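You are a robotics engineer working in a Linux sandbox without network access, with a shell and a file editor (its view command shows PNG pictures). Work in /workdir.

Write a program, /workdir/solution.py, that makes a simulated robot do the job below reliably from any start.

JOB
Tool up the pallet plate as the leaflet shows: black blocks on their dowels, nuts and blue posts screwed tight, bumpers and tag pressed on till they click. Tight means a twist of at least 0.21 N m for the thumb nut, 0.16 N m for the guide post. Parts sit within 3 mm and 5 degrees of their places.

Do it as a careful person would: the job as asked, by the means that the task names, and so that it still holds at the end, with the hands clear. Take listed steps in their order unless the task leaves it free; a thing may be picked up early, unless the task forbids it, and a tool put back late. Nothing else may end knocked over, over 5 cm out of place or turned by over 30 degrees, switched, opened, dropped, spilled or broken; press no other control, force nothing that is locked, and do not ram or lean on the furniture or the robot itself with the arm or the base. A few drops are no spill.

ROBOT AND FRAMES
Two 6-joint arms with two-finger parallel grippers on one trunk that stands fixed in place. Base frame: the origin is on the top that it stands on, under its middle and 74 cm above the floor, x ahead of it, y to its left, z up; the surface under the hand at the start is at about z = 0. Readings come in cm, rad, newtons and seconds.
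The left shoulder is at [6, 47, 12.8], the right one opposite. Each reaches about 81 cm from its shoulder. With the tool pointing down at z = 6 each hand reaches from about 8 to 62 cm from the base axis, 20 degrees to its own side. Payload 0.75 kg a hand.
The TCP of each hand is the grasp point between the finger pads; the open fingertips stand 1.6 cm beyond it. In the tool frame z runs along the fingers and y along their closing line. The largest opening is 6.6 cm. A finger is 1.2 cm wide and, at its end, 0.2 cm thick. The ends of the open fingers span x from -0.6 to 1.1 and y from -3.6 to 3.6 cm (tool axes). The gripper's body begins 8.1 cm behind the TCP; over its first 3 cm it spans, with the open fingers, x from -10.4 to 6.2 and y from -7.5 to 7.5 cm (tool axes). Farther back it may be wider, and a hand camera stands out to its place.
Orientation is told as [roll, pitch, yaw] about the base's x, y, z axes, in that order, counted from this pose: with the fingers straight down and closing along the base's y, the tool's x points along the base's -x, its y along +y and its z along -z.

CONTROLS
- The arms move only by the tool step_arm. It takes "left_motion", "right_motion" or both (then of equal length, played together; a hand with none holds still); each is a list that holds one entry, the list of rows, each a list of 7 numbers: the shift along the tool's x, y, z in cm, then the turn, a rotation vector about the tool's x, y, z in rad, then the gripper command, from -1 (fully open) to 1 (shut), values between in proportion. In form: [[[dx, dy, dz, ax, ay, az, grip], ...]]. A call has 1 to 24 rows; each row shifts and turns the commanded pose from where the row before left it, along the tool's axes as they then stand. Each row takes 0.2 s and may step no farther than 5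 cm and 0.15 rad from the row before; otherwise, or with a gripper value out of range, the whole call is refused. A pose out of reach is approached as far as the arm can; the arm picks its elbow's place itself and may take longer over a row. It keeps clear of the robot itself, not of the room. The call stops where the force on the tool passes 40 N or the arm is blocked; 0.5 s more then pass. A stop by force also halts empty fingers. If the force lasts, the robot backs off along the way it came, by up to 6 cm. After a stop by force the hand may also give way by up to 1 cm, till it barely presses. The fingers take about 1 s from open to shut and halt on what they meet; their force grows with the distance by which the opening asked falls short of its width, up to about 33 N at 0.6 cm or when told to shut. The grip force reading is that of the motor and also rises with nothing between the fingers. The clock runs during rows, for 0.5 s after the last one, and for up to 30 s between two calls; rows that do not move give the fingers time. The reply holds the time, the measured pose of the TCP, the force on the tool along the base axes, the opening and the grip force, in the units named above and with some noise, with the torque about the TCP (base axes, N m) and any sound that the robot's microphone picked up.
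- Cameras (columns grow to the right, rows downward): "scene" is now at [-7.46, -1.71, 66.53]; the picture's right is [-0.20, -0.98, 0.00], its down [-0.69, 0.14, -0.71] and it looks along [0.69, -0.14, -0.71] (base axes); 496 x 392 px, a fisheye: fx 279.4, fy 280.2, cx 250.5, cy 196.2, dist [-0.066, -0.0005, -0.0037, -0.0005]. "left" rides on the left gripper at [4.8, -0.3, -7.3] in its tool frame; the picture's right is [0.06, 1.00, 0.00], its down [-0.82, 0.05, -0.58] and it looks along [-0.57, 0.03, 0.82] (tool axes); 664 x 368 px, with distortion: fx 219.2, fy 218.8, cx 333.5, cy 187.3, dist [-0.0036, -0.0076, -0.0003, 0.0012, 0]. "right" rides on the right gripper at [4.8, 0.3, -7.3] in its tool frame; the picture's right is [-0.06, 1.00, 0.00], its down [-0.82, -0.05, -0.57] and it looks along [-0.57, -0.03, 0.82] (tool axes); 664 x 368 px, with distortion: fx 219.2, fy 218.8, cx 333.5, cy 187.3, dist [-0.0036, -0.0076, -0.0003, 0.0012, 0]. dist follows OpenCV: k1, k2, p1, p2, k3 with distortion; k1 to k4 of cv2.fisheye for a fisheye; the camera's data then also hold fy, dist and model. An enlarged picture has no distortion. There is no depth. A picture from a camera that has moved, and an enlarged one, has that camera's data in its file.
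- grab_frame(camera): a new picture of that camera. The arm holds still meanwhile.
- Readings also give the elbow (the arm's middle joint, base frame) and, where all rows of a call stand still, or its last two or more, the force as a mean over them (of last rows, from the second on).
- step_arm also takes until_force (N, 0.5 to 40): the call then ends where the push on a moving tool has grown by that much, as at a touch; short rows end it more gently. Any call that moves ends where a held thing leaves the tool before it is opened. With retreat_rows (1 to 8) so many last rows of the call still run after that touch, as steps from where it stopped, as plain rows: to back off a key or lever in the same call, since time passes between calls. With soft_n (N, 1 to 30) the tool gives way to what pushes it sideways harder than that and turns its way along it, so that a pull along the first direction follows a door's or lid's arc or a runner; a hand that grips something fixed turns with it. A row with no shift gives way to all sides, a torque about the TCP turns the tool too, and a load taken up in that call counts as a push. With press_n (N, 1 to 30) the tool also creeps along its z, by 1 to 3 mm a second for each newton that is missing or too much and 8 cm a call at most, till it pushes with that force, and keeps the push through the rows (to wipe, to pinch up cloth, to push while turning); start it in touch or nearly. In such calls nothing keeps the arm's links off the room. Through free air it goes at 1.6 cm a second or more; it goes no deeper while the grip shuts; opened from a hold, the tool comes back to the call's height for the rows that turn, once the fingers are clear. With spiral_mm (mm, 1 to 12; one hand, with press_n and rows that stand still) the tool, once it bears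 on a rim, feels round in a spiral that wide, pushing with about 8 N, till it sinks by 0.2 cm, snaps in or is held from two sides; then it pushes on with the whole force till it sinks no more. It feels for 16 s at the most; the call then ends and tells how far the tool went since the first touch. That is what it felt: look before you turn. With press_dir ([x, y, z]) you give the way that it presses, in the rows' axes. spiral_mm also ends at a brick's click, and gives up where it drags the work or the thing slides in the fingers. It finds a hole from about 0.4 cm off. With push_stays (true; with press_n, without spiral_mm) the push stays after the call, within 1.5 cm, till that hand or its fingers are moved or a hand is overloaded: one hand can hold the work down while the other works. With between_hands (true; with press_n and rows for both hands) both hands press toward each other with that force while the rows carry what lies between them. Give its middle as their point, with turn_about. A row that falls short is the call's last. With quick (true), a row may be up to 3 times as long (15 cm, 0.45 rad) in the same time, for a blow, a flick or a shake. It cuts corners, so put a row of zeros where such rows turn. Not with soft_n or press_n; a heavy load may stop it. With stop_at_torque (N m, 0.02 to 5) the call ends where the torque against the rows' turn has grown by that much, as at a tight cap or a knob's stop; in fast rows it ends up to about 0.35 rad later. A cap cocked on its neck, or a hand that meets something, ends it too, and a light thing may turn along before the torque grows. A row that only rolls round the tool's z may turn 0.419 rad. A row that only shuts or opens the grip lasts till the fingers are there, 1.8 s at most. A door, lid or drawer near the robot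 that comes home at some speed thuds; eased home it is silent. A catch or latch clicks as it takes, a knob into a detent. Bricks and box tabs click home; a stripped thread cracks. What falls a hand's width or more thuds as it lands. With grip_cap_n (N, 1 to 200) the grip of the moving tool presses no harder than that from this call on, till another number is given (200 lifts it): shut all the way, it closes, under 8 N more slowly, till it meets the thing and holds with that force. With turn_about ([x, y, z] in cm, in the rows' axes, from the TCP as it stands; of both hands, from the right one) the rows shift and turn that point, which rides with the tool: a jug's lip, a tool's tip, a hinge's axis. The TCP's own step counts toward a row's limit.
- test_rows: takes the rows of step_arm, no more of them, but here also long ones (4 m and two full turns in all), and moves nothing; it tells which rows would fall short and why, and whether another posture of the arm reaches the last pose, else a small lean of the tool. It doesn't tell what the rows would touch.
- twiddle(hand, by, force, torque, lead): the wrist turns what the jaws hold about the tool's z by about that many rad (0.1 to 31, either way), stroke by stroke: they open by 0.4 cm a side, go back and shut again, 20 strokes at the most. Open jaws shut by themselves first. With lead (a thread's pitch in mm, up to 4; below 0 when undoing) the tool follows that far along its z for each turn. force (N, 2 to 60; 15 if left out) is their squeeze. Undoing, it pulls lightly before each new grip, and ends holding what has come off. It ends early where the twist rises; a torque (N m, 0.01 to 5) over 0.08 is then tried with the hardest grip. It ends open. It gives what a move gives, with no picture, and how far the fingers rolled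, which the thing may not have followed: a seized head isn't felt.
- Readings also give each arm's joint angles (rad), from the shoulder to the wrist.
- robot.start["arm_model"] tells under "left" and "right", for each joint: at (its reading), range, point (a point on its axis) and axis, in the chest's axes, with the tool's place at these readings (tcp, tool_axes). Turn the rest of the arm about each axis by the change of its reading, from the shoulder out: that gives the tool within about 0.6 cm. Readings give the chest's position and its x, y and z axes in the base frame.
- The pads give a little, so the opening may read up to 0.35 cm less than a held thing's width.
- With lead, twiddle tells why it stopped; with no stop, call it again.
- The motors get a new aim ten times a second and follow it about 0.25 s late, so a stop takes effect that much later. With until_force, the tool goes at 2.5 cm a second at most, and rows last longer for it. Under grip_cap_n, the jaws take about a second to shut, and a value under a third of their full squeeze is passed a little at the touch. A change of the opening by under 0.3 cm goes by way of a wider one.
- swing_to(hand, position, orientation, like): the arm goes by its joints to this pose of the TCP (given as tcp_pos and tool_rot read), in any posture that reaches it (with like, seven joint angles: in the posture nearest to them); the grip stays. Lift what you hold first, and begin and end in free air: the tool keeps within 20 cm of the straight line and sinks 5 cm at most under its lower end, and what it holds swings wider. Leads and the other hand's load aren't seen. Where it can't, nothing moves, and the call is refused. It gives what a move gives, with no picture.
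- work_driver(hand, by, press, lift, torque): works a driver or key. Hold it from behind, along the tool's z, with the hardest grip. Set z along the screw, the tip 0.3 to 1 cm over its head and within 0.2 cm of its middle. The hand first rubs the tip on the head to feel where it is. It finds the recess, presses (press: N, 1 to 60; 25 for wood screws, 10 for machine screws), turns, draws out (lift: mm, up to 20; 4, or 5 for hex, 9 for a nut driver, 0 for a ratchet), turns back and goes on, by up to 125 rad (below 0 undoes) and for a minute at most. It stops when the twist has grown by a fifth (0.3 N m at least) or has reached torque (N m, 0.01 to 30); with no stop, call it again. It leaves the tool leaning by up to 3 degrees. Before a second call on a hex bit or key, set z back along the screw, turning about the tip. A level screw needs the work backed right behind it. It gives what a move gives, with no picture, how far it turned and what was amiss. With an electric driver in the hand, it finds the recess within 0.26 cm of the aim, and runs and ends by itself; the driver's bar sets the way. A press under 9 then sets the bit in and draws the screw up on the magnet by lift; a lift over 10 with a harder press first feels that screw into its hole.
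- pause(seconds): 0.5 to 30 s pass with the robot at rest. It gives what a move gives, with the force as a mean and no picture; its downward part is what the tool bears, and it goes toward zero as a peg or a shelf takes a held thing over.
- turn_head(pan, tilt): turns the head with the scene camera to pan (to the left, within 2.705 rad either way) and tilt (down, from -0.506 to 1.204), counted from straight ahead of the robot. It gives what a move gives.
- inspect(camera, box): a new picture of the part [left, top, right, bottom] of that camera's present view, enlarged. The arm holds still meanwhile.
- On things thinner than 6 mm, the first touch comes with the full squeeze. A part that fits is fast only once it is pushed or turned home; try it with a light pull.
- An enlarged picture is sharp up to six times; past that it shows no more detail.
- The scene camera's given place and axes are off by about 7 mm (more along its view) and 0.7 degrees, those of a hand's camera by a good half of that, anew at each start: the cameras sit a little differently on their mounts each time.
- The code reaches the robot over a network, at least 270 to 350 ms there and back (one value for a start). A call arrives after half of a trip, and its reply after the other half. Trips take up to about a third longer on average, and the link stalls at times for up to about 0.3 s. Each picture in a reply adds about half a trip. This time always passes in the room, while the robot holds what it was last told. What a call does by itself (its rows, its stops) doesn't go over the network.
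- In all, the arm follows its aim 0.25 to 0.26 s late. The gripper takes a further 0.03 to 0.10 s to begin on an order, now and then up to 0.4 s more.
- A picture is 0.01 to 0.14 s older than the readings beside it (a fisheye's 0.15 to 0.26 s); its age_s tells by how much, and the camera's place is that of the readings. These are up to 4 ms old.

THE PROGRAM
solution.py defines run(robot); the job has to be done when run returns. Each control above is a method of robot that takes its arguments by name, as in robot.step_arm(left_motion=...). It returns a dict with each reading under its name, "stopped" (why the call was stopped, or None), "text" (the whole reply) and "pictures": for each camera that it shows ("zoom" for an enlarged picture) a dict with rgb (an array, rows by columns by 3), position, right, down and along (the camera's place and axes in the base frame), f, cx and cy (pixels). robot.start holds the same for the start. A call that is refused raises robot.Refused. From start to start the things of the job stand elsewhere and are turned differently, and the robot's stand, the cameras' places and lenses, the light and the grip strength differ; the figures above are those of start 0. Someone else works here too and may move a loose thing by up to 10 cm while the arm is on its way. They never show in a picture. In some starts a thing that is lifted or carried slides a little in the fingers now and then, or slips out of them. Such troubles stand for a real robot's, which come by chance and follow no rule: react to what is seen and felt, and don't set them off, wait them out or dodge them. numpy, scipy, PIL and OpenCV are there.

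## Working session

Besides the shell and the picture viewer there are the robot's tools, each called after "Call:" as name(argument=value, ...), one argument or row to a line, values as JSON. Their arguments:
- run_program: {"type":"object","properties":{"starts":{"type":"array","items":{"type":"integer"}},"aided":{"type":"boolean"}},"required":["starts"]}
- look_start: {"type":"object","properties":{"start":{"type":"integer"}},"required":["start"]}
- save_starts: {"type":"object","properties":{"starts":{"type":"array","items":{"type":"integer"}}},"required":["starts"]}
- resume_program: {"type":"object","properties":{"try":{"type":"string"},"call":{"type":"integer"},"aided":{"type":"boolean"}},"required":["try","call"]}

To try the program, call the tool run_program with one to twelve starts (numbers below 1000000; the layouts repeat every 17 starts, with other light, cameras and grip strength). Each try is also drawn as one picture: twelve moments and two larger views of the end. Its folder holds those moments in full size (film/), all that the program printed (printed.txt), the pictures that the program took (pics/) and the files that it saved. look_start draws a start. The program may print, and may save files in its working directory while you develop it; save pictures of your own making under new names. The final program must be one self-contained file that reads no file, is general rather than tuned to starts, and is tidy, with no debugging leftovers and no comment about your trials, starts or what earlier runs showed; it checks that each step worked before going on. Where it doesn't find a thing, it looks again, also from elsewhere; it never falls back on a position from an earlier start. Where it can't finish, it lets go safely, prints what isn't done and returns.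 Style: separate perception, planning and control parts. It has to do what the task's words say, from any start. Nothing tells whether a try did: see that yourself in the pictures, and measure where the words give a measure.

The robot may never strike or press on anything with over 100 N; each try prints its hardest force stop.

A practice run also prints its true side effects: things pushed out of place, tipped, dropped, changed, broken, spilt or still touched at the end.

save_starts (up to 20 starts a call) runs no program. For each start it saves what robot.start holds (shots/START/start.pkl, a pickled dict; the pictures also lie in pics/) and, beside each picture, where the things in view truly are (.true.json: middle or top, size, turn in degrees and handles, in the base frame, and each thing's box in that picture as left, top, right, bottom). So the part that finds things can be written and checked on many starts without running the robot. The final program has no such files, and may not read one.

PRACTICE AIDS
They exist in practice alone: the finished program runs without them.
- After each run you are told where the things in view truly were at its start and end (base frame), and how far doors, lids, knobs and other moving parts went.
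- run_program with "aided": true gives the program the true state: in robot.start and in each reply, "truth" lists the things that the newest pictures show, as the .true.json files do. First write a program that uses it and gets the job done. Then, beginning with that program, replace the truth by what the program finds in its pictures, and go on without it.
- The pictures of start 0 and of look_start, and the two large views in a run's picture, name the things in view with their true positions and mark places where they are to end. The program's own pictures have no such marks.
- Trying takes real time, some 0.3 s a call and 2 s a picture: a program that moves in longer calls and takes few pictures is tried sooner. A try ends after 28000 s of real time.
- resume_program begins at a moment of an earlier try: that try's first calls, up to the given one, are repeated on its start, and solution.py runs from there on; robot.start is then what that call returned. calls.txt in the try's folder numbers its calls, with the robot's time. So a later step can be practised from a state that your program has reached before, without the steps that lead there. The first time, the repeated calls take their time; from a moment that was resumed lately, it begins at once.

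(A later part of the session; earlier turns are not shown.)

```bash
cd /workdir; wc -l dev/src/*.py; ls dev; ls runs | tail -30
```

```text
   20 dev/src/00_head.py
  239 dev/src/10_geometry.py
   99 dev/src/20_shapes.py
  111 dev/src/25_world.py
  235 dev/src/30_edges.py
   76 dev/src/40_find.py
   58 dev/src/50_kin.py
   54 dev/src/52_calib.py
  226 dev/src/55_plan.py
  230 dev/src/70_arm.py
   23 dev/src/75_calibrate.py
  304 dev/src/80_hand.py
  110 dev/src/90_job.py
 1785 total
a1.py
a2.py
a3.py
a4.py
a5.py
a6.py
aid.py
ba.py
ba0.pkl
ba1.pkl
ba2.py
build.py
cal0.pkl
cal0.py
cal1.py
cal2.py
cal3.py
drift.py
drift2.py
e1.py
e10.py
e11.py
e2.py
e3.py
e4.py
e5.py
e6.py
e7.py
e8.py
e9.py
harness.py
lag.py
lib.py
mk.sh
mont.py
nutfit.py
old_job.py
par.pkl
parts.py
replay.py
scale.py
src
t.py
tall.py
tall2.py
tall3.py
tr.py
util.py
012_start3
012_start7
013_start1
013_start3
013_start5
013_start7
014_start1
014_start3
014_start5
015_start2
015_start7
015_start9
016_start9
017_start17
017_start18
017_start19
017_start20
017_start21
017_start22
017_start23
017_start24
017_start25
018_start26
018_start27
018_start28
018_start29
018_start30
018_start31
018_start32
018_start33
```

```bash
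cd /workdir; cat dev/src/00_head.py dev/src/10_geometry.py dev/src/20_shapes.py dev/src/25_world.py
```

```text
"""Tools up the pallet plate as its leaflet shows.

Lengths are in cm and angles in rad; a pose is a 4 x 4 matrix. The file has five parts:
geometry, the shapes of the things, perception, planning and control, and the job on top of them.
"""
import itertools
import re
from dataclasses import dataclass, field
from functools import cached_property

import cv2
import numpy as np
from scipy.optimize import least_squares
from scipy.spatial.transform import Rotation

cv2.setNumThreads(1)


class Setback(Exception):
    """A step did not work out; it may be tried anew."""


# ======================================================================================
# Geometry
# ======================================================================================

TOOL_DOWN = np.diag([-1.0, 1.0, -1.0, 1.0])


def pose_of(position=(0, 0, 0), turn=(0, 0, 0)):
    """The pose with this origin and rotation vector."""
    pose = np.eye(4)
    pose[:3, :3] = cv2.Rodrigues(np.asarray(turn, float))[0]
    pose[:3, 3] = position
    return pose


def upright(x, y, z=0.0, yaw=0.0):
    return pose_of((x, y, z), (0, 0, yaw))


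def tool_at(x, y, z, yaw):
    """The pose of a tool that points straight down."""
    return upright(x, y, z, yaw) @ TOOL_DOWN


def inverse(pose):
    out = np.eye(4)
    out[:3, :3] = pose[:3, :3].T
    out[:3, 3] = -pose[:3, :3].T @ pose[:3, 3]
    return out


def apply(pose, points):
    return np.asarray(points, float) @ pose[:3, :3].T + pose[:3, 3]


def twist_of(pose):
    """Origin and rotation vector of a pose, as six numbers."""
    return np.r_[pose[:3, 3], Rotation.from_matrix(pose[:3, :3]).as_rotvec()]


def from_twist(twist):
    return pose_of(twist[:3], twist[3:])


def shifted(pose, shift):
    """The pose moved along the axes of the frame that it is given in."""
    return pose_of(shift) @ pose


def raised(pose, height):
    return shifted(pose, (0, 0, height))


def yaw_of(pose):
    return np.arctan2(pose[1, 0], pose[0, 0])


def tilt_of(pose):
    return np.arccos(np.clip(pose[2, 2], -1, 1))


def wrap(angle, period=2 * np.pi):
    return (angle + period / 2) % period - period / 2


def unit(vectors):
    return vectors / np.maximum(np.linalg.norm(vectors, axis=-1, keepdims=True), 1e-9)


class Solid:
    """A convex body: a rectangle (half sides `core`) widened by the radius that `profile` gives
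    for each height. With no core it is a body of revolution. Its contour always shows as an edge;
    `creases` numbers the profile's points whose rings show inside the contour too."""

    def __init__(self, profile, core=(0.0, 0.0), at=(0.0, 0.0), creases=()):
        self.profile = np.array(profile, float)
        self.core = np.array(core, float)
        self.at = np.array(at, float)
        self.creases = creases
        radius, height = self.profile.T
        slopes = unit(np.c_[np.diff(height), -np.diff(radius)])
        self.faces = np.vstack([[0, -1], slopes, [0, 1]])
        self.middle = np.r_[self.at, (height[0] + height[-1]) / 2]
        self.reach = np.hypot(np.hypot(*self.core) + radius.max(), (height[-1] - height[0]) / 2)
        angles = np.arange(16) * np.pi / 8
        ways = np.c_[np.cos(angles), np.sin(angles)]
        planes = [[0, 0, -1, -height[0]], [0, 0, 1, height[-1]]]
        for (r, z), (out, up) in zip(self.profile, slopes):
            offset = out * (np.abs(ways) @ self.core + ways @ self.at + r) + up * z
            planes += np.c_[out * ways, np.full(16, up), offset].tolist()
        self.planes = np.array(planes)

    def ring(self, radius, spacing):
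        """Points around the body at one radius, with their outward directions."""
        count = int(np.clip(np.pi * radius / 2 / spacing, 2, 12))
        points, ways = [], []
        for quarter in range(4):
            angles = (quarter + (np.arange(count) + 0.5) / count) * np.pi / 2
            way = np.c_[np.cos(angles), np.sin(angles)]
            points.append(np.sign(way) * self.core + radius * way)
            ways.append(way)
            out = np.round([np.cos(quarter * np.pi / 2), np.sin(quarter * np.pi / 2)])
            side = np.array([-out[1], out[0]])
            half = np.abs(side) @ self.core
            steps = min(int(2 * half / spacing), 40)
            along = ((np.arange(steps) + 0.5) / max(steps, 1) * 2 - 1) * half
            points.append(out * (self.core + radius) + along[:, None] * side)
            ways.append(np.tile(out, (steps, 1)))
        return np.vstack(points) + self.at, np.vstack(ways)

    def outline(self, eye, spacing):
        """Points on the edges that an eye sees, with the edges' directions."""
        points, tangents = [], []
        for index, (radius, height) in enumerate(self.profile):
            flat, ways = self.ring(radius, spacing)
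            ring = np.c_[flat, np.full(len(flat), height)]
            sight = eye - ring
            level = np.sum(sight[:, :2] * ways, axis=1)
            facing = [out * level + up * sight[:, 2] > 0 for out, up in self.faces[index:index + 2]]
            seen = facing[0] | facing[1] if index in self.creases else facing[0] ^ facing[1]
            points.append(ring[seen])
            tangents.append(np.c_[-ways[:, 1], ways[:, 0], np.zeros(len(ways))][seen])
        angles = np.linspace(0, 2 * np.pi, 181) + 0.01
        ways = np.c_[np.cos(angles), np.sin(angles)]
        corners = np.sign(ways) * self.core + self.at
        for low, high, (out, up) in zip(self.profile, self.profile[1:], self.faces[1:]):
            steps = min(int(np.hypot(*(high - low)) / spacing), 30)
            facing = out * (np.sum((eye[:2] - corners) * ways, axis=1) - low[0]) + up * (eye[2] - low[1])
            for k in np.flatnonzero(facing[1:] * facing[:-1] < 0) if steps else ():
                start, end = (np.r_[corners[k] + r * ways[k], z] for r, z in (low, high))
                points.append(start + ((np.arange(steps) + 0.5) / steps)[:, None] * (end - start))
                tangents.append(np.tile(unit(end - start), (steps, 1)))
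        return np.vstack(points), np.vstack(tangents)

    def hides(self, eye, points, margin):
        """Which points lie behind the body, grown by the margin."""
        hidden = np.zeros(len(points), bool)
        rays = points - eye
        share = np.clip(rays @ (self.middle - eye) / np.sum(rays * rays, axis=1), 0, 1)
        near = np.linalg.norm(eye + share[:, None] * rays - self.middle, axis=1) < self.reach + margin + 0.1
        if near.any():
            room = self.planes[:, 3] + margin - self.planes[:, :3] @ eye
            rate = rays[near] @ self.planes[:, :3].T
            limit = room / np.where(np.abs(rate) < 1e-9, 1e-9, rate)
            enter = np.where(rate < 0, limit, 0).max(axis=1)
            leave = np.where(rate >= 0, limit, 1).min(axis=1)
            hidden[near] = enter < np.minimum(leave, 1)
        return hidden

    def distance(self, points):
        """About how far points lie outside the body."""
        flat = np.maximum(np.abs(points[:, :2] - self.at) - self.core, 0)
        side = np.linalg.norm(flat, axis=1) - self.profile[:, 0].max()
        end = np.abs(points[:, 2] - self.middle[2]) - (self.profile[-1, 1] - self.middle[2])
        return np.hypot(np.maximum(side, 0), np.maximum(end, 0)) + np.minimum(np.maximum(side, end), 0)

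    def corners(self):
        rings = [np.c_[flat, np.full(len(flat), z)]
                 for r, z in self.profile for flat in [self.ring(r, max(r / 3, self.core.max() / 2))[0]]]
        return np.vstack(rings)


class Shape:
    """Convex solids, and flat marks on top of them such as the rims of holes."""

    def __init__(self, solids, marks=()):
        self.solids = list(solids)
        self.marks = list(marks)
        self.hull = np.vstack([solid.corners() for solid in self.solids or self.marks])
        self.height = self.hull[:, 2].max()
        self.radius = np.linalg.norm(self.hull[:, :2], axis=1).max()

    @cached_property
    def cloud(self):
        """Points all over the surface."""
        spacing = max(0.7, self.radius / 10, self.height / 14)
        axes = [np.linspace(low, high, int((high - low) / spacing) + 2)
                for low, high in zip(self.hull.min(axis=0), self.hull.max(axis=0))]
        grid = np.stack(np.meshgrid(*axes), axis=-1).reshape(-1, 3)
        depth = self.distance(grid)
        points = np.vstack([self.hull, grid[(depth < 0.05) & (depth > -spacing / 2)]])
        return points[np.unique(np.round(points / spacing / 0.7), axis=0, return_index=True)[1]]

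    def outline(self, eye, focal, pixels):
        """Visible edge points about so many pixels apart, their directions, and their owners."""
        points, tangents, owners = [], [], []
        for index, piece in enumerate(self.solids + self.marks):
            spacing = pixels * np.linalg.norm(eye - piece.middle) / focal
            if index >= len(self.solids) and eye[2] < piece.middle[2]:
                continue
            piece_points, piece_tangents = piece.outline(eye, spacing)
            points.append(piece_points)
            tangents.append(piece_tangents)
            owners.append(np.full(len(piece_points), index))
        points, tangents, owners = np.vstack(points), np.vstack(tangents), np.concatenate(owners)
        seen = np.ones(len(points), bool)
        for index, solid in enumerate(self.solids):
            seen &= (owners == index) | ~solid.hides(eye, points, -0.02)
        return points[seen], tangents[seen], owners[seen]

    def hides(self, eye, points, margin):
        return np.any([solid.hides(eye, points, margin) for solid in self.solids], axis=0)

    def distance(self, points):
        return np.min([solid.distance(points) for solid in self.solids], axis=0)


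class Group:
    """Shapes that stand fixed to one another, each with its pose."""

    def __init__(self, members):
        self.members = members

    def outline(self, eye, focal, pixels):
        points, tangents, owners = [], [], []
        for index, (shape, pose) in enumerate(self.members):
            own_points, own_tangents, _ = shape.outline(apply(inverse(pose), eye), focal, pixels)
            own_points = apply(pose, own_points)
            seen = ~hidden(eye, own_points, self.members[:index] + self.members[index + 1:])
            points.append(own_points[seen])
            tangents.append(own_tangents[seen] @ pose[:3, :3].T)
            owners.append(np.full(seen.sum(), index))
        return np.vstack(points), np.vstack(tangents), np.concatenate(owners)


def hidden(eye, points, shapes):
    """Which points lie behind any of these shapes, each given with its pose."""
    covered = np.zeros(len(points), bool)
    for shape, pose in shapes:
        back = inverse(pose)
        covered |= shape.hides(apply(back, eye), apply(back, points), 0.03)
    return covered


def mark(x, y, z, radius, core=(0, 0)):
    """A flat outline on a top face."""
    return Solid([(radius, z - 1e-3), (radius, z)], core, (x, y))


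# ======================================================================================
# The things of the job. A part's origin is the middle of its foot; the plate's is the middle of
# its top face, with its label toward -x.
# ======================================================================================

def box(length, width, height, rounding, **more):
    return Solid([(rounding, 0), (rounding, height)], (length / 2 - rounding, width / 2 - rounding), **more)


def capped(radius, height, bevel_width, bevel_height):
    profile = [(radius, 0), (radius, height - bevel_height), (radius - bevel_width, height)]
    return Shape([Solid(profile, creases=[1, 2])])


def peg(x, y, radius, height, tip, taper):
    return Solid([(radius, 0), (radius, height - taper), (tip, height)], at=(x, y))


def stud(x, y, height):
    return Solid([(0.4, 0), (0.4, height - 0.08), (0.32, height)], at=(x, y), creases=[2])


def nest_bar(length, dowel_hole, pin_hole):
    holes = [mark(0, 0, 2.2, 0.46), mark(dowel_hole, 0, 2.2, 0.33), mark(-pin_hole, 0, 2.2, 0.43)]
    return Shape([box(length, 4.4, 2.2, 0.5, creases=[1])], holes)


PLATE_TOP = 1.2
CORNERS = [(x, y) for y in (17.51, -17.51) for x in (8.45, -8.45)]
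TAG_PEG = (-7.945, 0.26)
LONG_STUD, SHORT_STUD = (0, 12.27), (0, 4.8)
POST_STUDS = [(3.32, -3.56), (-3.32, -3.56)]
LOW_BLOCKS = [(7.636, -10.595), (-7.636, -10.595)]
TALL_BLOCK = (0, -12.6)

PLATE = Shape(
    [peg(x, y, 0.4, 1.18, 0.28, 0.34) for x, y in CORNERS]
    + [peg(*TAG_PEG, 0.4, 0.69, 0.28, 0.29), stud(*LONG_STUD, 3.46), stud(*SHORT_STUD, 3.46)]
    + [peg(5.05, 12.27, 0.305, 1.39, 0.2, 0.25), peg(-4.02, 4.8, 0.305, 1.39, 0.2, 0.25)]
    + [stud(x, y, 1.35) for x, y in POST_STUDS]
    + [peg(x, y + side * 1.305, 0.305, 1.02, 0.2, 0.24) for x, y in LOW_BLOCKS for side in (1, -1)]
    + [peg(side * 1.91, TALL_BLOCK[1], 0.305, 1.02, 0.2, 0.24) for side in (1, -1)],
    [mark(0, 17.35, 0.05, 0.51), mark(0, -17.35, 0.05, 0.51), mark(-8.965, 10.035, 0.01, 0.02, (0.695, 3.515))])

SHAPES = {
    "tag": capped(1.5, 1.2, 0.15, 0.15),
    "bumper": capped(1.0, 2.0, 0.3, 0.38),
    "long bar": nest_bar(14.8, 5.05, 5.55),
    "short bar": nest_bar(11.6, 4.02, 4.4),
    "nut": Shape([Solid([(1.38, 0.55), (1.38, 1.34), (1.26, 1.5)], creases=[2])], [mark(0, 0, 1.5, 0.49)]),
    "pin": Shape([Solid([(0.28, 0), (0.4, 0.13), (0.4, 1.57)]),
                  Solid([(0.75, 1.57), (0.75, 2.56), (0.67, 2.64)], creases=[2]),
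                  Solid([(0.4, 2.64), (0.4, 3.88), (0.18, 4.4)], creases=[2])]),
    "low block": Shape([box(4.8, 2.4, 3.6, 0.3)], [mark(side * 1.31, 0, 3.6, 0.33) for side in (1, -1)]),
    "tall block": Shape([Solid([(0.4, 0), (0.4, 8.68), (0.2, 9.35), (-0.2, 9.6)], (3.2, 1.4))],
                        [mark(side * 1.91, 0, 9.6, 0.66) for side in (1, -1)]),
    "post": capped(1.5, 13.7, 0.2, 0.2),
    "holder": Shape([box(4.0, 12.0, 0.8, 0.2)]),
    "plate": Shape([box(20, 38, PLATE_TOP, 0.3)] + [
        Solid(piece.profile + (0, PLATE_TOP), at=piece.at) for piece in PLATE.solids]),
    "leaflet": Shape([box(0.4, 42, 29.7, 0.1)]),
    "arm foot": Shape([Solid([(8.5, 0), (8.5, 19)])]),
    "unseen": Shape([box(1, 30, 14, 0.1)]),
    "head pole": Shape([Solid([(5.5, 0), (5.5, 2)]), Solid([(3, 0), (3, 45)])]),
}


OPEN = 6.6


class Fingers:
    """The two fingers at an opening, in the tool's frame."""

    FRONT, REAR, BACK = (0.87, 0.02, 1.6), (-0.12, 0.02, 1.6), (0.87, 0.2, 1.6)
    BACK_UP, REAR_UP = (1.415, 1.25, -1.0), (-0.825, 0.15, -1.0)
    WEDGE = [FRONT, REAR, BACK, (-0.13, 0.19, 1.6), (2.1, 2.4, -3.5), (-2.4, 0.4, -5.8), (-2.4, 2.6, -5.8),
             (2.0, 0.3, -5.8), (2.1, 2.6, -5.8)]
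    KNUCKLE = [(x, y, z) for x, z in ((2.1, -3.6), (2.85, -4.6), (2.6, -5.8), (2.2, -7.1), (-2.2, -6.0))
               for y in (0.5, 2.7)]

    def __init__(self, opening):
        self.opening = opening

    def sides(self, points):
        return [(np.array(points) + (0, self.opening / 2, 0)) * (1, side, 1) for side in (1, -1)]

    def outline(self, eye, focal, pixels):
        """The edges of the tips that stand out against the background for the hand's camera."""
        points, tangents = [], []
        for line in ((self.FRONT, self.REAR), (self.BACK, self.BACK_UP), (self.REAR, self.REAR_UP)):
            for start, end in self.sides(line):
                points.append(start + np.linspace(0.08, 0.92, 25)[:, None] * (end - start))
                tangents.append(np.tile(unit(end - start), (25, 1)))
        return np.vstack(points), np.vstack(tangents), np.zeros(150, int)

    def pieces(self):
        return self.sides(self.WEDGE) + self.sides(self.KNUCKLE)


@dataclass(frozen=True)
class Handling:
    """How a kind of part is held and fastened."""
    width: float            # between the fingers
    holds: tuple            # heights of the TCP above the part's foot, the best first
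    aside: float            # of the part's axis along the tool's x, where the pads have their middle
    period: float           # the turn after which the part fits again; 0 if it is round
    entry: float            # height above its seat at which it meets its peg or hole
    rest: float = 0.0       # height above its seat down to which it slides freely
    fastening: str = "set"  # or "click" or "screw"
    tight: float = 0.0      # the twist that the job asks for, in N m

    @property
    def opening(self):
        """Of the fingers as they come down round the part."""
        return min(self.width + 2.0, OPEN)


HANDLING = {
    "tag": Handling(3.0, (1.87,), 0.3, 0, 0.69, 0.25, "click"),
    "bumper": Handling(2.0, (2.05,), 0.3, 0, 1.18, 0.55, "click"),
    "long bar": Handling(4.4, (2.1,), 0.2, 2 * np.pi, 3.46),
    "short bar": Handling(4.4, (2.1,), 0.2, 2 * np.pi, 3.46),
    "nut": Handling(2.8, (1.95,), 0.05, 0, 1.26, 0.75, "screw", 0.21),
    "pin": Handling(1.5, (3.2,), 0.3, 0, 1.57),
    "low block": Handling(2.4, (3.0,), 0.2, np.pi, 1.02),
    "tall block": Handling(3.6, (8.6,), 0.0, np.pi, 1.02),
    "post": Handling(3.0, (8.6, 12.0), 0.05, 0, 1.35, 0.85, "screw", 0.16),
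}

# The leaflet's steps in their order: each part's seat in the plate's frame.
STEPS = (
    [("tag", upright(*TAG_PEG))]
    + [("bumper", upright(*corner)) for corner in CORNERS]
    + [("long bar", upright(*LONG_STUD)), ("short bar", upright(*SHORT_STUD, yaw=np.pi))]
    + [("nut", upright(*LONG_STUD, 2.2)), ("nut", upright(*SHORT_STUD, 2.2))]
    + [("pin", upright(-5.55, LONG_STUD[1], 0.63)), ("pin", upright(4.4, SHORT_STUD[1], 0.63))]
    + [("low block", upright(*place, yaw=np.pi / 2)) for place in LOW_BLOCKS]
    + [("tall block", upright(*TALL_BLOCK))]
    + [("post", upright(*place)) for place in POST_STUDS])


@dataclass(eq=False)
class Thing:
    kind: str
    pose: np.ndarray
    mounted: bool = False
    failed_grips: list = field(default_factory=list)

    @property
    def shape(self):
        return SHAPES[self.kind]

    @property
    def handling(self):
        return HANDLING[self.kind]

    @property
    def place(self):
        return self.pose[:3, 3]


class World:
    """What is known of the bench: the plate's pose, the parts, and the things to stay clear of."""

    def __init__(self):
        self.plate = None
        self.parts = []
        self.fixtures = []
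        self.lost = []

    def loose(self, kind):
        return [part for part in self.parts if part.kind == kind and not part.mounted]

    def note(self, found):
        pass

    def lose(self, part):
        """Strikes a part off, and keeps in mind where it was last."""
        self.parts.remove(part)
        self.lost.append(part)

    def others(self, part=None, within=25):
        """Shapes and poses of the parts that may hide some of this one."""
        return [(other.shape, other.pose) for other in self.parts
                if other is not part and (part is None or np.linalg.norm(other.place - part.place) < within)]

    def assembly(self):
        """The plate with all that is mounted on it, in the plate's frame."""
        return Group([(PLATE, np.eye(4))]
                     + [(part.shape, inverse(self.plate) @ part.pose) for part in self.parts if part.mounted])

    def targets(self, shape, seat):
        """The pegs, or else the holes, that a part meets at its seat: as one shape, and its pose."""
        def met(pieces, pose):
            tops = [(*piece.at, piece.profile[-1, 1]) for piece in pieces]
            spots = apply(inverse(seat) @ pose, tops)
            return [piece for piece, spot in zip(pieces, spots)
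                    if spot[2] > 0.3 and shape.distance(np.array([[*spot[:2], 0.7]]))[0] < 0]

        for part in self.parts:
            if part.mounted and part.shape.marks and not met(PLATE.solids, self.plate):
                if holes := met(part.shape.marks, part.pose):
                    return Shape([], holes), part.pose
        return Shape(met(PLATE.solids, self.plate)), self.plate

    def obstacles(self, without=None):
        return np.vstack([apply(thing.pose, thing.shape.cloud)
                          for thing in self.parts + self.fixtures if thing is not without])
```

```bash
cd /workdir; cat dev/src/30_edges.py dev/src/40_find.py
```

```text
# ======================================================================================
# Perception: pictures, and shapes fitted to their edges
# ======================================================================================

class View:
    """An undistorted picture. `read` is its camera's pose as told, `pose` as believed."""

    def __init__(self, picture):
        self.rgb = picture["rgb"]
        self.focal = picture["f"]
        self.centre = np.array([picture["cx"], picture["cy"]], float)
        self.read = np.eye(4)
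        axes = np.c_[picture["right"], picture["down"], picture["along"]]
        self.read[:3, :3] = Rotation.from_matrix(axes).as_matrix()
        self.read[:3, 3] = picture["position"]
        self.pose = self.read.copy()
        self.size = np.array(self.rgb.shape[1::-1])
        self.blind = np.zeros(self.rgb.shape[:2], np.uint8)
        self._slopes = self._streaks = None

    @property
    def eye(self):
        return self.pose[:3, 3]

    @property
    def slopes(self):
        """The colours' slopes along columns and rows, with the dark tones stretched."""
        if self._slopes is None:
            image = cv2.GaussianBlur(np.sqrt(self.rgb.astype(np.float32) + 12) * 22, (0, 0), 0.6)
            self._slopes = [cv2.Scharr(image, -1, *order, scale=1 / 32) for order in ((1, 0), (0, 1))]
        return self._slopes

    @property
    def streaks(self):
        """For eight directions of its normal, how clearly an edge passes near each pixel."""
        if self._streaks is None:
            by_column, by_row = self.slopes
            xx, xy, yy = (np.mean(a * b, axis=2) for a, b in
                          ((by_column, by_column), (by_column, by_row), (by_row, by_row)))
            across = [np.sqrt(np.maximum(c * c * xx + 2 * c * s * xy + s * s * yy, 0))
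                      for c, s in ((np.cos(a), np.sin(a)) for a in np.arange(8, dtype=np.float32) * np.pi / 8)]
            self._streaks = np.empty((8, *xx.shape), np.float32)
            for k in range(8):
                clean = np.maximum(across[k] - 1.2 * across[(k + 4) % 8], 0) ** 2
                self._streaks[k] = cv2.GaussianBlur(clean / (clean + 3.5 ** 2), (0, 0), 0.8)
            self._streaks -= 0.7 * cv2.blur(self._streaks.mean(axis=0), (15, 15))
            self._streaks[:, self.blind > 0] = 0
        return self._streaks

    def project(self, points):
        local = apply(inverse(self.pose), points)
        return self.focal * local[..., :2] / np.maximum(local[..., 2:], 0.1) + self.centre

    def rays(self, pixels):
        flat = (np.asarray(pixels, float) - self.centre) / self.focal
        return np.concatenate([flat, np.ones_like(flat[..., :1])], axis=-1) @ self.pose[:3, :3].T

    def on_level(self, pixels, height):
        rays = self.rays(pixels)
        return self.eye + rays * (height - self.eye[2]) / np.minimum(rays[..., 2:], -1e-3)

    def sees(self, pixels, border=3):
        inside = np.all((pixels >= border) & (pixels < self.size - 1 - border), axis=-1)
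        column, row = np.moveaxis(np.clip(np.round(pixels), 0, self.size - 1).astype(int), -1, 0)
        return inside & (self.blind[row, column] == 0)


def sample(image, pixels):
    """The image's values at a two-dimensional array of places."""
    return cv2.remap(image, pixels.astype(np.float32), None, cv2.INTER_LINEAR, borderMode=cv2.BORDER_REPLICATE)


class Edges:
    """A shape's visible outline in a view, with the picture's edges that lie near each point of it."""

    SPACING = 2.5
    FAINT = 2.5

    def __init__(self, view, shape, pose, others, reach):
        self.view = view
        points, tangents, owners = shape.outline(apply(inverse(pose), view.eye), view.focal, self.SPACING)
        world = apply(pose, points)
        pixels = view.project(world)
        seen = view.sees(pixels)
        seen[seen] = ~hidden(view.eye, world[seen], others)
        self.points, self.owners, self.pixels = points[seen], owners[seen], pixels[seen]
        along = unit(view.project(apply(pose, self.points + 0.01 * tangents[seen])) - self.pixels)
        self.normals = np.c_[-along[:, 1], along[:, 0]]
        steps = np.arange(-reach - 1, reach + 2.0)
        self.offsets = np.zeros((len(self.points), len(steps) - 2))
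        self.strengths = np.zeros_like(self.offsets)
        if len(self.points):
            self._search(steps, along)

    def _search(self, steps, along):
        places = self.pixels[:, None] + steps[:, None] * self.normals[:, None]
        by_column, by_row = (sample(slope, places) for slope in self.view.slopes)
        across, aside = (np.linalg.norm(by_column * way[:, None, :1] + by_row * way[:, None, 1:], axis=2) / 3 ** 0.5
                         for way in (self.normals, along))
        before, here, after = across[:, :-2], across[:, 1:-1], across[:, 2:]
        peak = (here > before) & (here >= after) & self.view.sees(places[:, 1:-1], 0)
        self.offsets = steps[1:-1] + 0.5 * (before - after) / np.minimum(before - 2 * here + after, -1e-6)
        clean = np.maximum(here - 1.2 * aside[:, 1:-1], 0)
        self.strengths = peak * clean ** 2 / (clean ** 2 + self.FAINT ** 2)

    def match(self, pose, blur):
        """For each point, with the shape at this pose: how far the edge lies off it, and how surely."""
        moved = np.sum((self.view.project(apply(pose, self.points)) - self.pixels) * self.normals, axis=1)
        gaps = np.clip(self.offsets - moved[:, None], -99, 99)
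        weights = self.strengths * np.exp(-0.5 * (gaps / blur) ** 2)
        total = weights.sum(axis=1)
        return np.sum(weights * gaps, axis=1) / np.maximum(total, 1e-9), total / (total + 0.3), weights.max(axis=1)

    def rates(self, pose, pivot):
        """How the points move along their normals with a twist of the shape about the pivot."""
        world = apply(pose, self.points)
        local = apply(inverse(self.view.pose), world)
        depth = np.maximum(local[:, 2:], 0.1)
        push = np.c_[self.normals, -np.sum(self.normals * local[:, :2] / depth, axis=1)] * self.view.focal / depth
        push = push @ self.view.pose[:3, :3].T @ pivot[:3, :3]
        return np.c_[push, np.cross(apply(inverse(pivot), world), push)]


@dataclass
class Fit:
    pose: np.ndarray
    score: float
    count: int
    information: np.ndarray
    edges: list = field(repr=False)


def fit_shape(views, shape, pose, spread, pivot=None, others=(), reach=6):
    """Moves a shape from `pose` onto the edges of the views. `spread` tells how far it is expected
    to move along and about the pivot's axes, `reach` how many pixels off it may be."""
    pivot = pose if pivot is None else pivot
    local = inverse(pivot) @ pose
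    prior = np.diag(1 / np.square(spread))
    twist = np.zeros(6)
    information = np.zeros((6, 6))
    while True:
        edges = [Edges(view, shape, pose, others, int(reach) + 1) for view in views]
        for blur in np.geomspace(max(reach / 2, 0.9), max(reach / 5, 0.7), 6):
            information, pull = np.zeros((6, 6)), np.zeros(6)
            for edge in edges:
                gaps, sureness, _ = edge.match(pose, blur)
                rates = edge.rates(pose, pivot @ from_twist(twist))
                weighted = rates.T * sureness / (2 * blur) ** 2
                information += weighted @ rates
                pull += weighted @ gaps
            step = np.linalg.solve(information + prior, pull - prior @ twist)
            twist = twist_of(from_twist(twist) @ from_twist(step))
            pose = pivot @ from_twist(twist) @ local
        if reach <= 2:
            break
        reach = max(reach / 2, 2)
    agreement = np.concatenate([edge.match(pose, 0.8)[2] for edge in edges])
    return Fit(pose, agreement.mean() if len(agreement) else 0.0, len(agreement), information, edges)


def slide(view, pixels, normals, reach):
    """How well an outline lies on the view's edges for each shift of up to `reach` pixels."""
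    total = np.zeros((2 * reach + 1, 2 * reach + 1), np.float32)
    directions = np.round(np.arctan2(normals[:, 1], normals[:, 0]) * 8 / np.pi).astype(int) % 8
    width, height = view.size
    for (column, row), direction in zip(np.round(pixels).astype(int) - reach, directions):
        left, top = max(column, 0), max(row, 0)
        right, bottom = min(column + len(total), width), min(row + len(total), height)
        if left < right and top < bottom:
            total[top - row:bottom - row, left - column:right - column] += \
                view.streaks[direction, top:bottom, left:right]
    return total / max(len(pixels), 1)


def summits(scores, count, apart=7):
    """The highest local maxima of a map made by `slide`: their shifts and scores."""
    rows, columns = np.nonzero(scores == cv2.dilate(scores, np.ones((apart, apart))))
    best = np.argsort(-scores[rows, columns])[:count]
    return np.c_[columns, rows][best] - len(scores) // 2, scores[rows, columns][best]


def trace(view, shape, pose):
    """A shape's outline in a view, inside the picture or not: pixels, normals and owners."""
    points, tangents, owners = shape.outline(apply(inverse(pose), view.eye), view.focal, 3)
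    pixels = view.project(apply(pose, points))
    along = unit(view.project(apply(pose, points + 0.01 * tangents)) - pixels)
    return pixels, np.c_[-along[:, 1], along[:, 0]], owners


def match_pattern(view, shape, pose, spread, pivot, reach):
    """Poses, best first, at which a shape's many small pieces all lie on something like them."""
    pixels, normals, owners = trace(view, shape, pose)
    pieces = shape.solids + shape.marks
    middles, maps = [], []
    for index in np.unique(owners):
        middle = apply(pose, pieces[index].middle)
        place = view.project(middle)
        if pieces[index].reach < 3 and np.all(np.abs(place - view.size / 2) < view.size / 2 + reach / 2):
            middles.append(middle)
            maps.append(slide(view, pixels[owners == index], normals[owners == index], reach))
    if len(maps) < 3:
        return []
    middles = np.array(middles)
    places = view.project(middles)

    def moved(twist):
        return view.project(apply(pivot @ from_twist(twist) @ inverse(pivot), middles)) - places

    def rates_at(twist):
        return np.stack([(moved(twist + step) - moved(twist)) / 1e-3 for step in 1e-3 * np.eye(6)], axis=2) * spread

    rates = rates_at(np.zeros(6))
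    peaks = [summits(scores, 5) for scores in maps]
    owner = np.concatenate([np.full(len(shifts), k) for k, (shifts, _) in enumerate(peaks)])
    shifts, heights = (np.concatenate(column) for column in zip(*peaks))
    first, second = np.nonzero(owner[:, None] < owner)
    design = np.concatenate([rates[owner[first]], rates[owner[second]]], axis=1)
    gram = design @ design.transpose(0, 2, 1) + 4 * np.eye(4)
    guesses = (design.transpose(0, 2, 1) @ np.linalg.solve(gram, np.c_[shifts[first], shifts[second]][..., None]))[..., 0]
    misses = np.linalg.norm(np.einsum("pak,gk->gpa", rates[owner], guesses) - shifts, axis=2)
    votes = np.sum(heights * np.exp(-0.5 * (misses / 4) ** 2), axis=1) - 0.02 * np.sum(guesses ** 2, axis=1)
    results = []
    for guess in guesses[np.argsort(-votes)[:25]]:
        for blur in (6, 4, 3, 2):
            gaps = shifts - moved(guess * spread)[owner]
            weights = np.maximum(heights, 0) * np.exp(-0.5 * np.sum(gaps ** 2, axis=1) / blur ** 2)
            design = rates_at(guess * spread)[owner]
            normal = np.einsum("p,pak,pal->kl", weights, design, design) + np.eye(6)
            guess = guess + np.linalg.solve(normal, np.einsum("p,pak,pa->k", weights, design, gaps) - guess)
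        if all(np.abs(moved(guess * spread) - moved(other * spread)).max() > 4 for _, other in results):
            results.append((weights.sum() - 0.02 * guess @ guess, guess))
    results.sort(key=lambda result: -result[0])
    return [pivot @ from_twist(guess * spread) @ inverse(pivot) @ pose for _, guess in results[:3]]


# ======================================================================================
# Perception: the plate, the fingers and the parts
# ======================================================================================

def merit(fit):
    return fit.score * fit.count ** 0.25


def find_plate(view, pose, spread, pivot, reach):
    fits = [fit_shape([view], PLATE, guess, spread, pivot, reach=4)
            for guess in match_pattern(view, PLATE, pose, spread, pivot, reach)]
    return max(fits, key=merit, default=None)


def find_fingers(view, opening):
    """Where the hand's camera truly sits in the tool's frame, by the fingertips that it sees."""
    fingers = Fingers(opening)
    pixels, normals, _ = trace(view, fingers, np.eye(4))
    shifts, _ = summits(slide(view, pixels, normals, int(view.focal * 0.13)), 6, apart=11)
    guesses = [pose_of(view.pose[:3, :3] @ np.r_[shift * 10 / view.focal, depth])
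               for shift in shifts for depth in (-0.4, 0.4)]
    spread = np.r_[[0.5] * 3, [1e-3] * 3]
    fit = max((fit_shape([view], fingers, guess, spread, reach=view.focal / 40) for guess in guesses),
              key=lambda fit: fit.score)
    return view.eye - fit.pose[:3, 3], fit.score


def candidates(view, shape, poses, reach, count):
    """The poses, slid level by up to `reach` cm from the given ones, that lie best on the edges."""
    found = []
    for pose in poses:
        middle = apply(pose, (0, 0, 0.7 * shape.height))
        pixels, normals, _ = trace(view, shape, pose)
        scores = slide(view, pixels, normals, int(reach * view.focal / np.linalg.norm(middle - view.eye)) + 1)
        for shift, score in zip(*summits(scores, 2)):
            found.append((score, shifted(pose, view.on_level(view.project(middle) + shift, middle[2]) - middle)))
    return [pose for _, pose in sorted(found, key=lambda entry: -entry[0])[:count]]


def find_standing(view, part, others, radius):
    """A part that stands upright within `radius` cm of where it is believed to be."""
    period = part.handling.period
    steps = np.arange(-(radius // 1.5), radius // 1.5 + 1) * 1.5
    poses = [shifted(part.pose, (x, y, 0)) @ upright(0, 0, 0, turn) for x in steps for y in steps
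             for turn in ([-0.08, 0, 0.08] if period else [0])]
    spread = np.r_[0.5, 0.5, 0.15, 0.004, 0.004, 0.08 if period else 1e-4]
    best = max((fit_shape([view], part.shape, pose, spread, others=others, reach=view.focal / 60)
                for pose in candidates(view, part.shape, poses, 1.0, 4)), key=merit)
    if period > np.pi:
        both_ways = (fit_shape([view], part.shape, best.pose @ upright(0, 0, 0, turn), spread, others=others, reach=3)
                     for turn in (0, np.pi))
        best = max(both_ways, key=lambda fit: fit.score)
    return best


def find_held(view, shape, pose, tool):
    """A part between the fingers: it may have slid along the pads, or turned about their closing line."""
    pivot = tool @ pose_of((0.3, 0, 0.8))
    spread = np.r_[0.3, 0.04, 0.3, 0.008, 0.06, 0.008]
    best = fit_shape([view], shape, pose, spread, pivot, reach=view.focal / 50)
    if best.score < 0.45:
        slips = [pose_of((x, 0, z), (0, turn, 0)) for x, z, turn in
                 itertools.product((-0.3, 0.3), (-0.3, 0.3, 0.8), (-0.3, -0.1, 0.1, 0.3))]
        rival = max((fit_shape([view], shape, pivot @ slip @ inverse(pivot) @ pose, spread, pivot, reach=view.focal / 50)
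                     for slip in slips), key=merit)
        if merit(rival) > 1.15 * merit(best):
            return rival
    return best


def find_assembly(views, world, near, others):
    """The plate as seen from the hand, fitted with most trust in the camera's pose about a place."""
    spread = np.r_[[0.2] * 3, [0.005] * 3]
    return fit_shape(views, world.assembly(), world.plate, spread, pose_of(near), others, reach=views[0].focal / 50)
```

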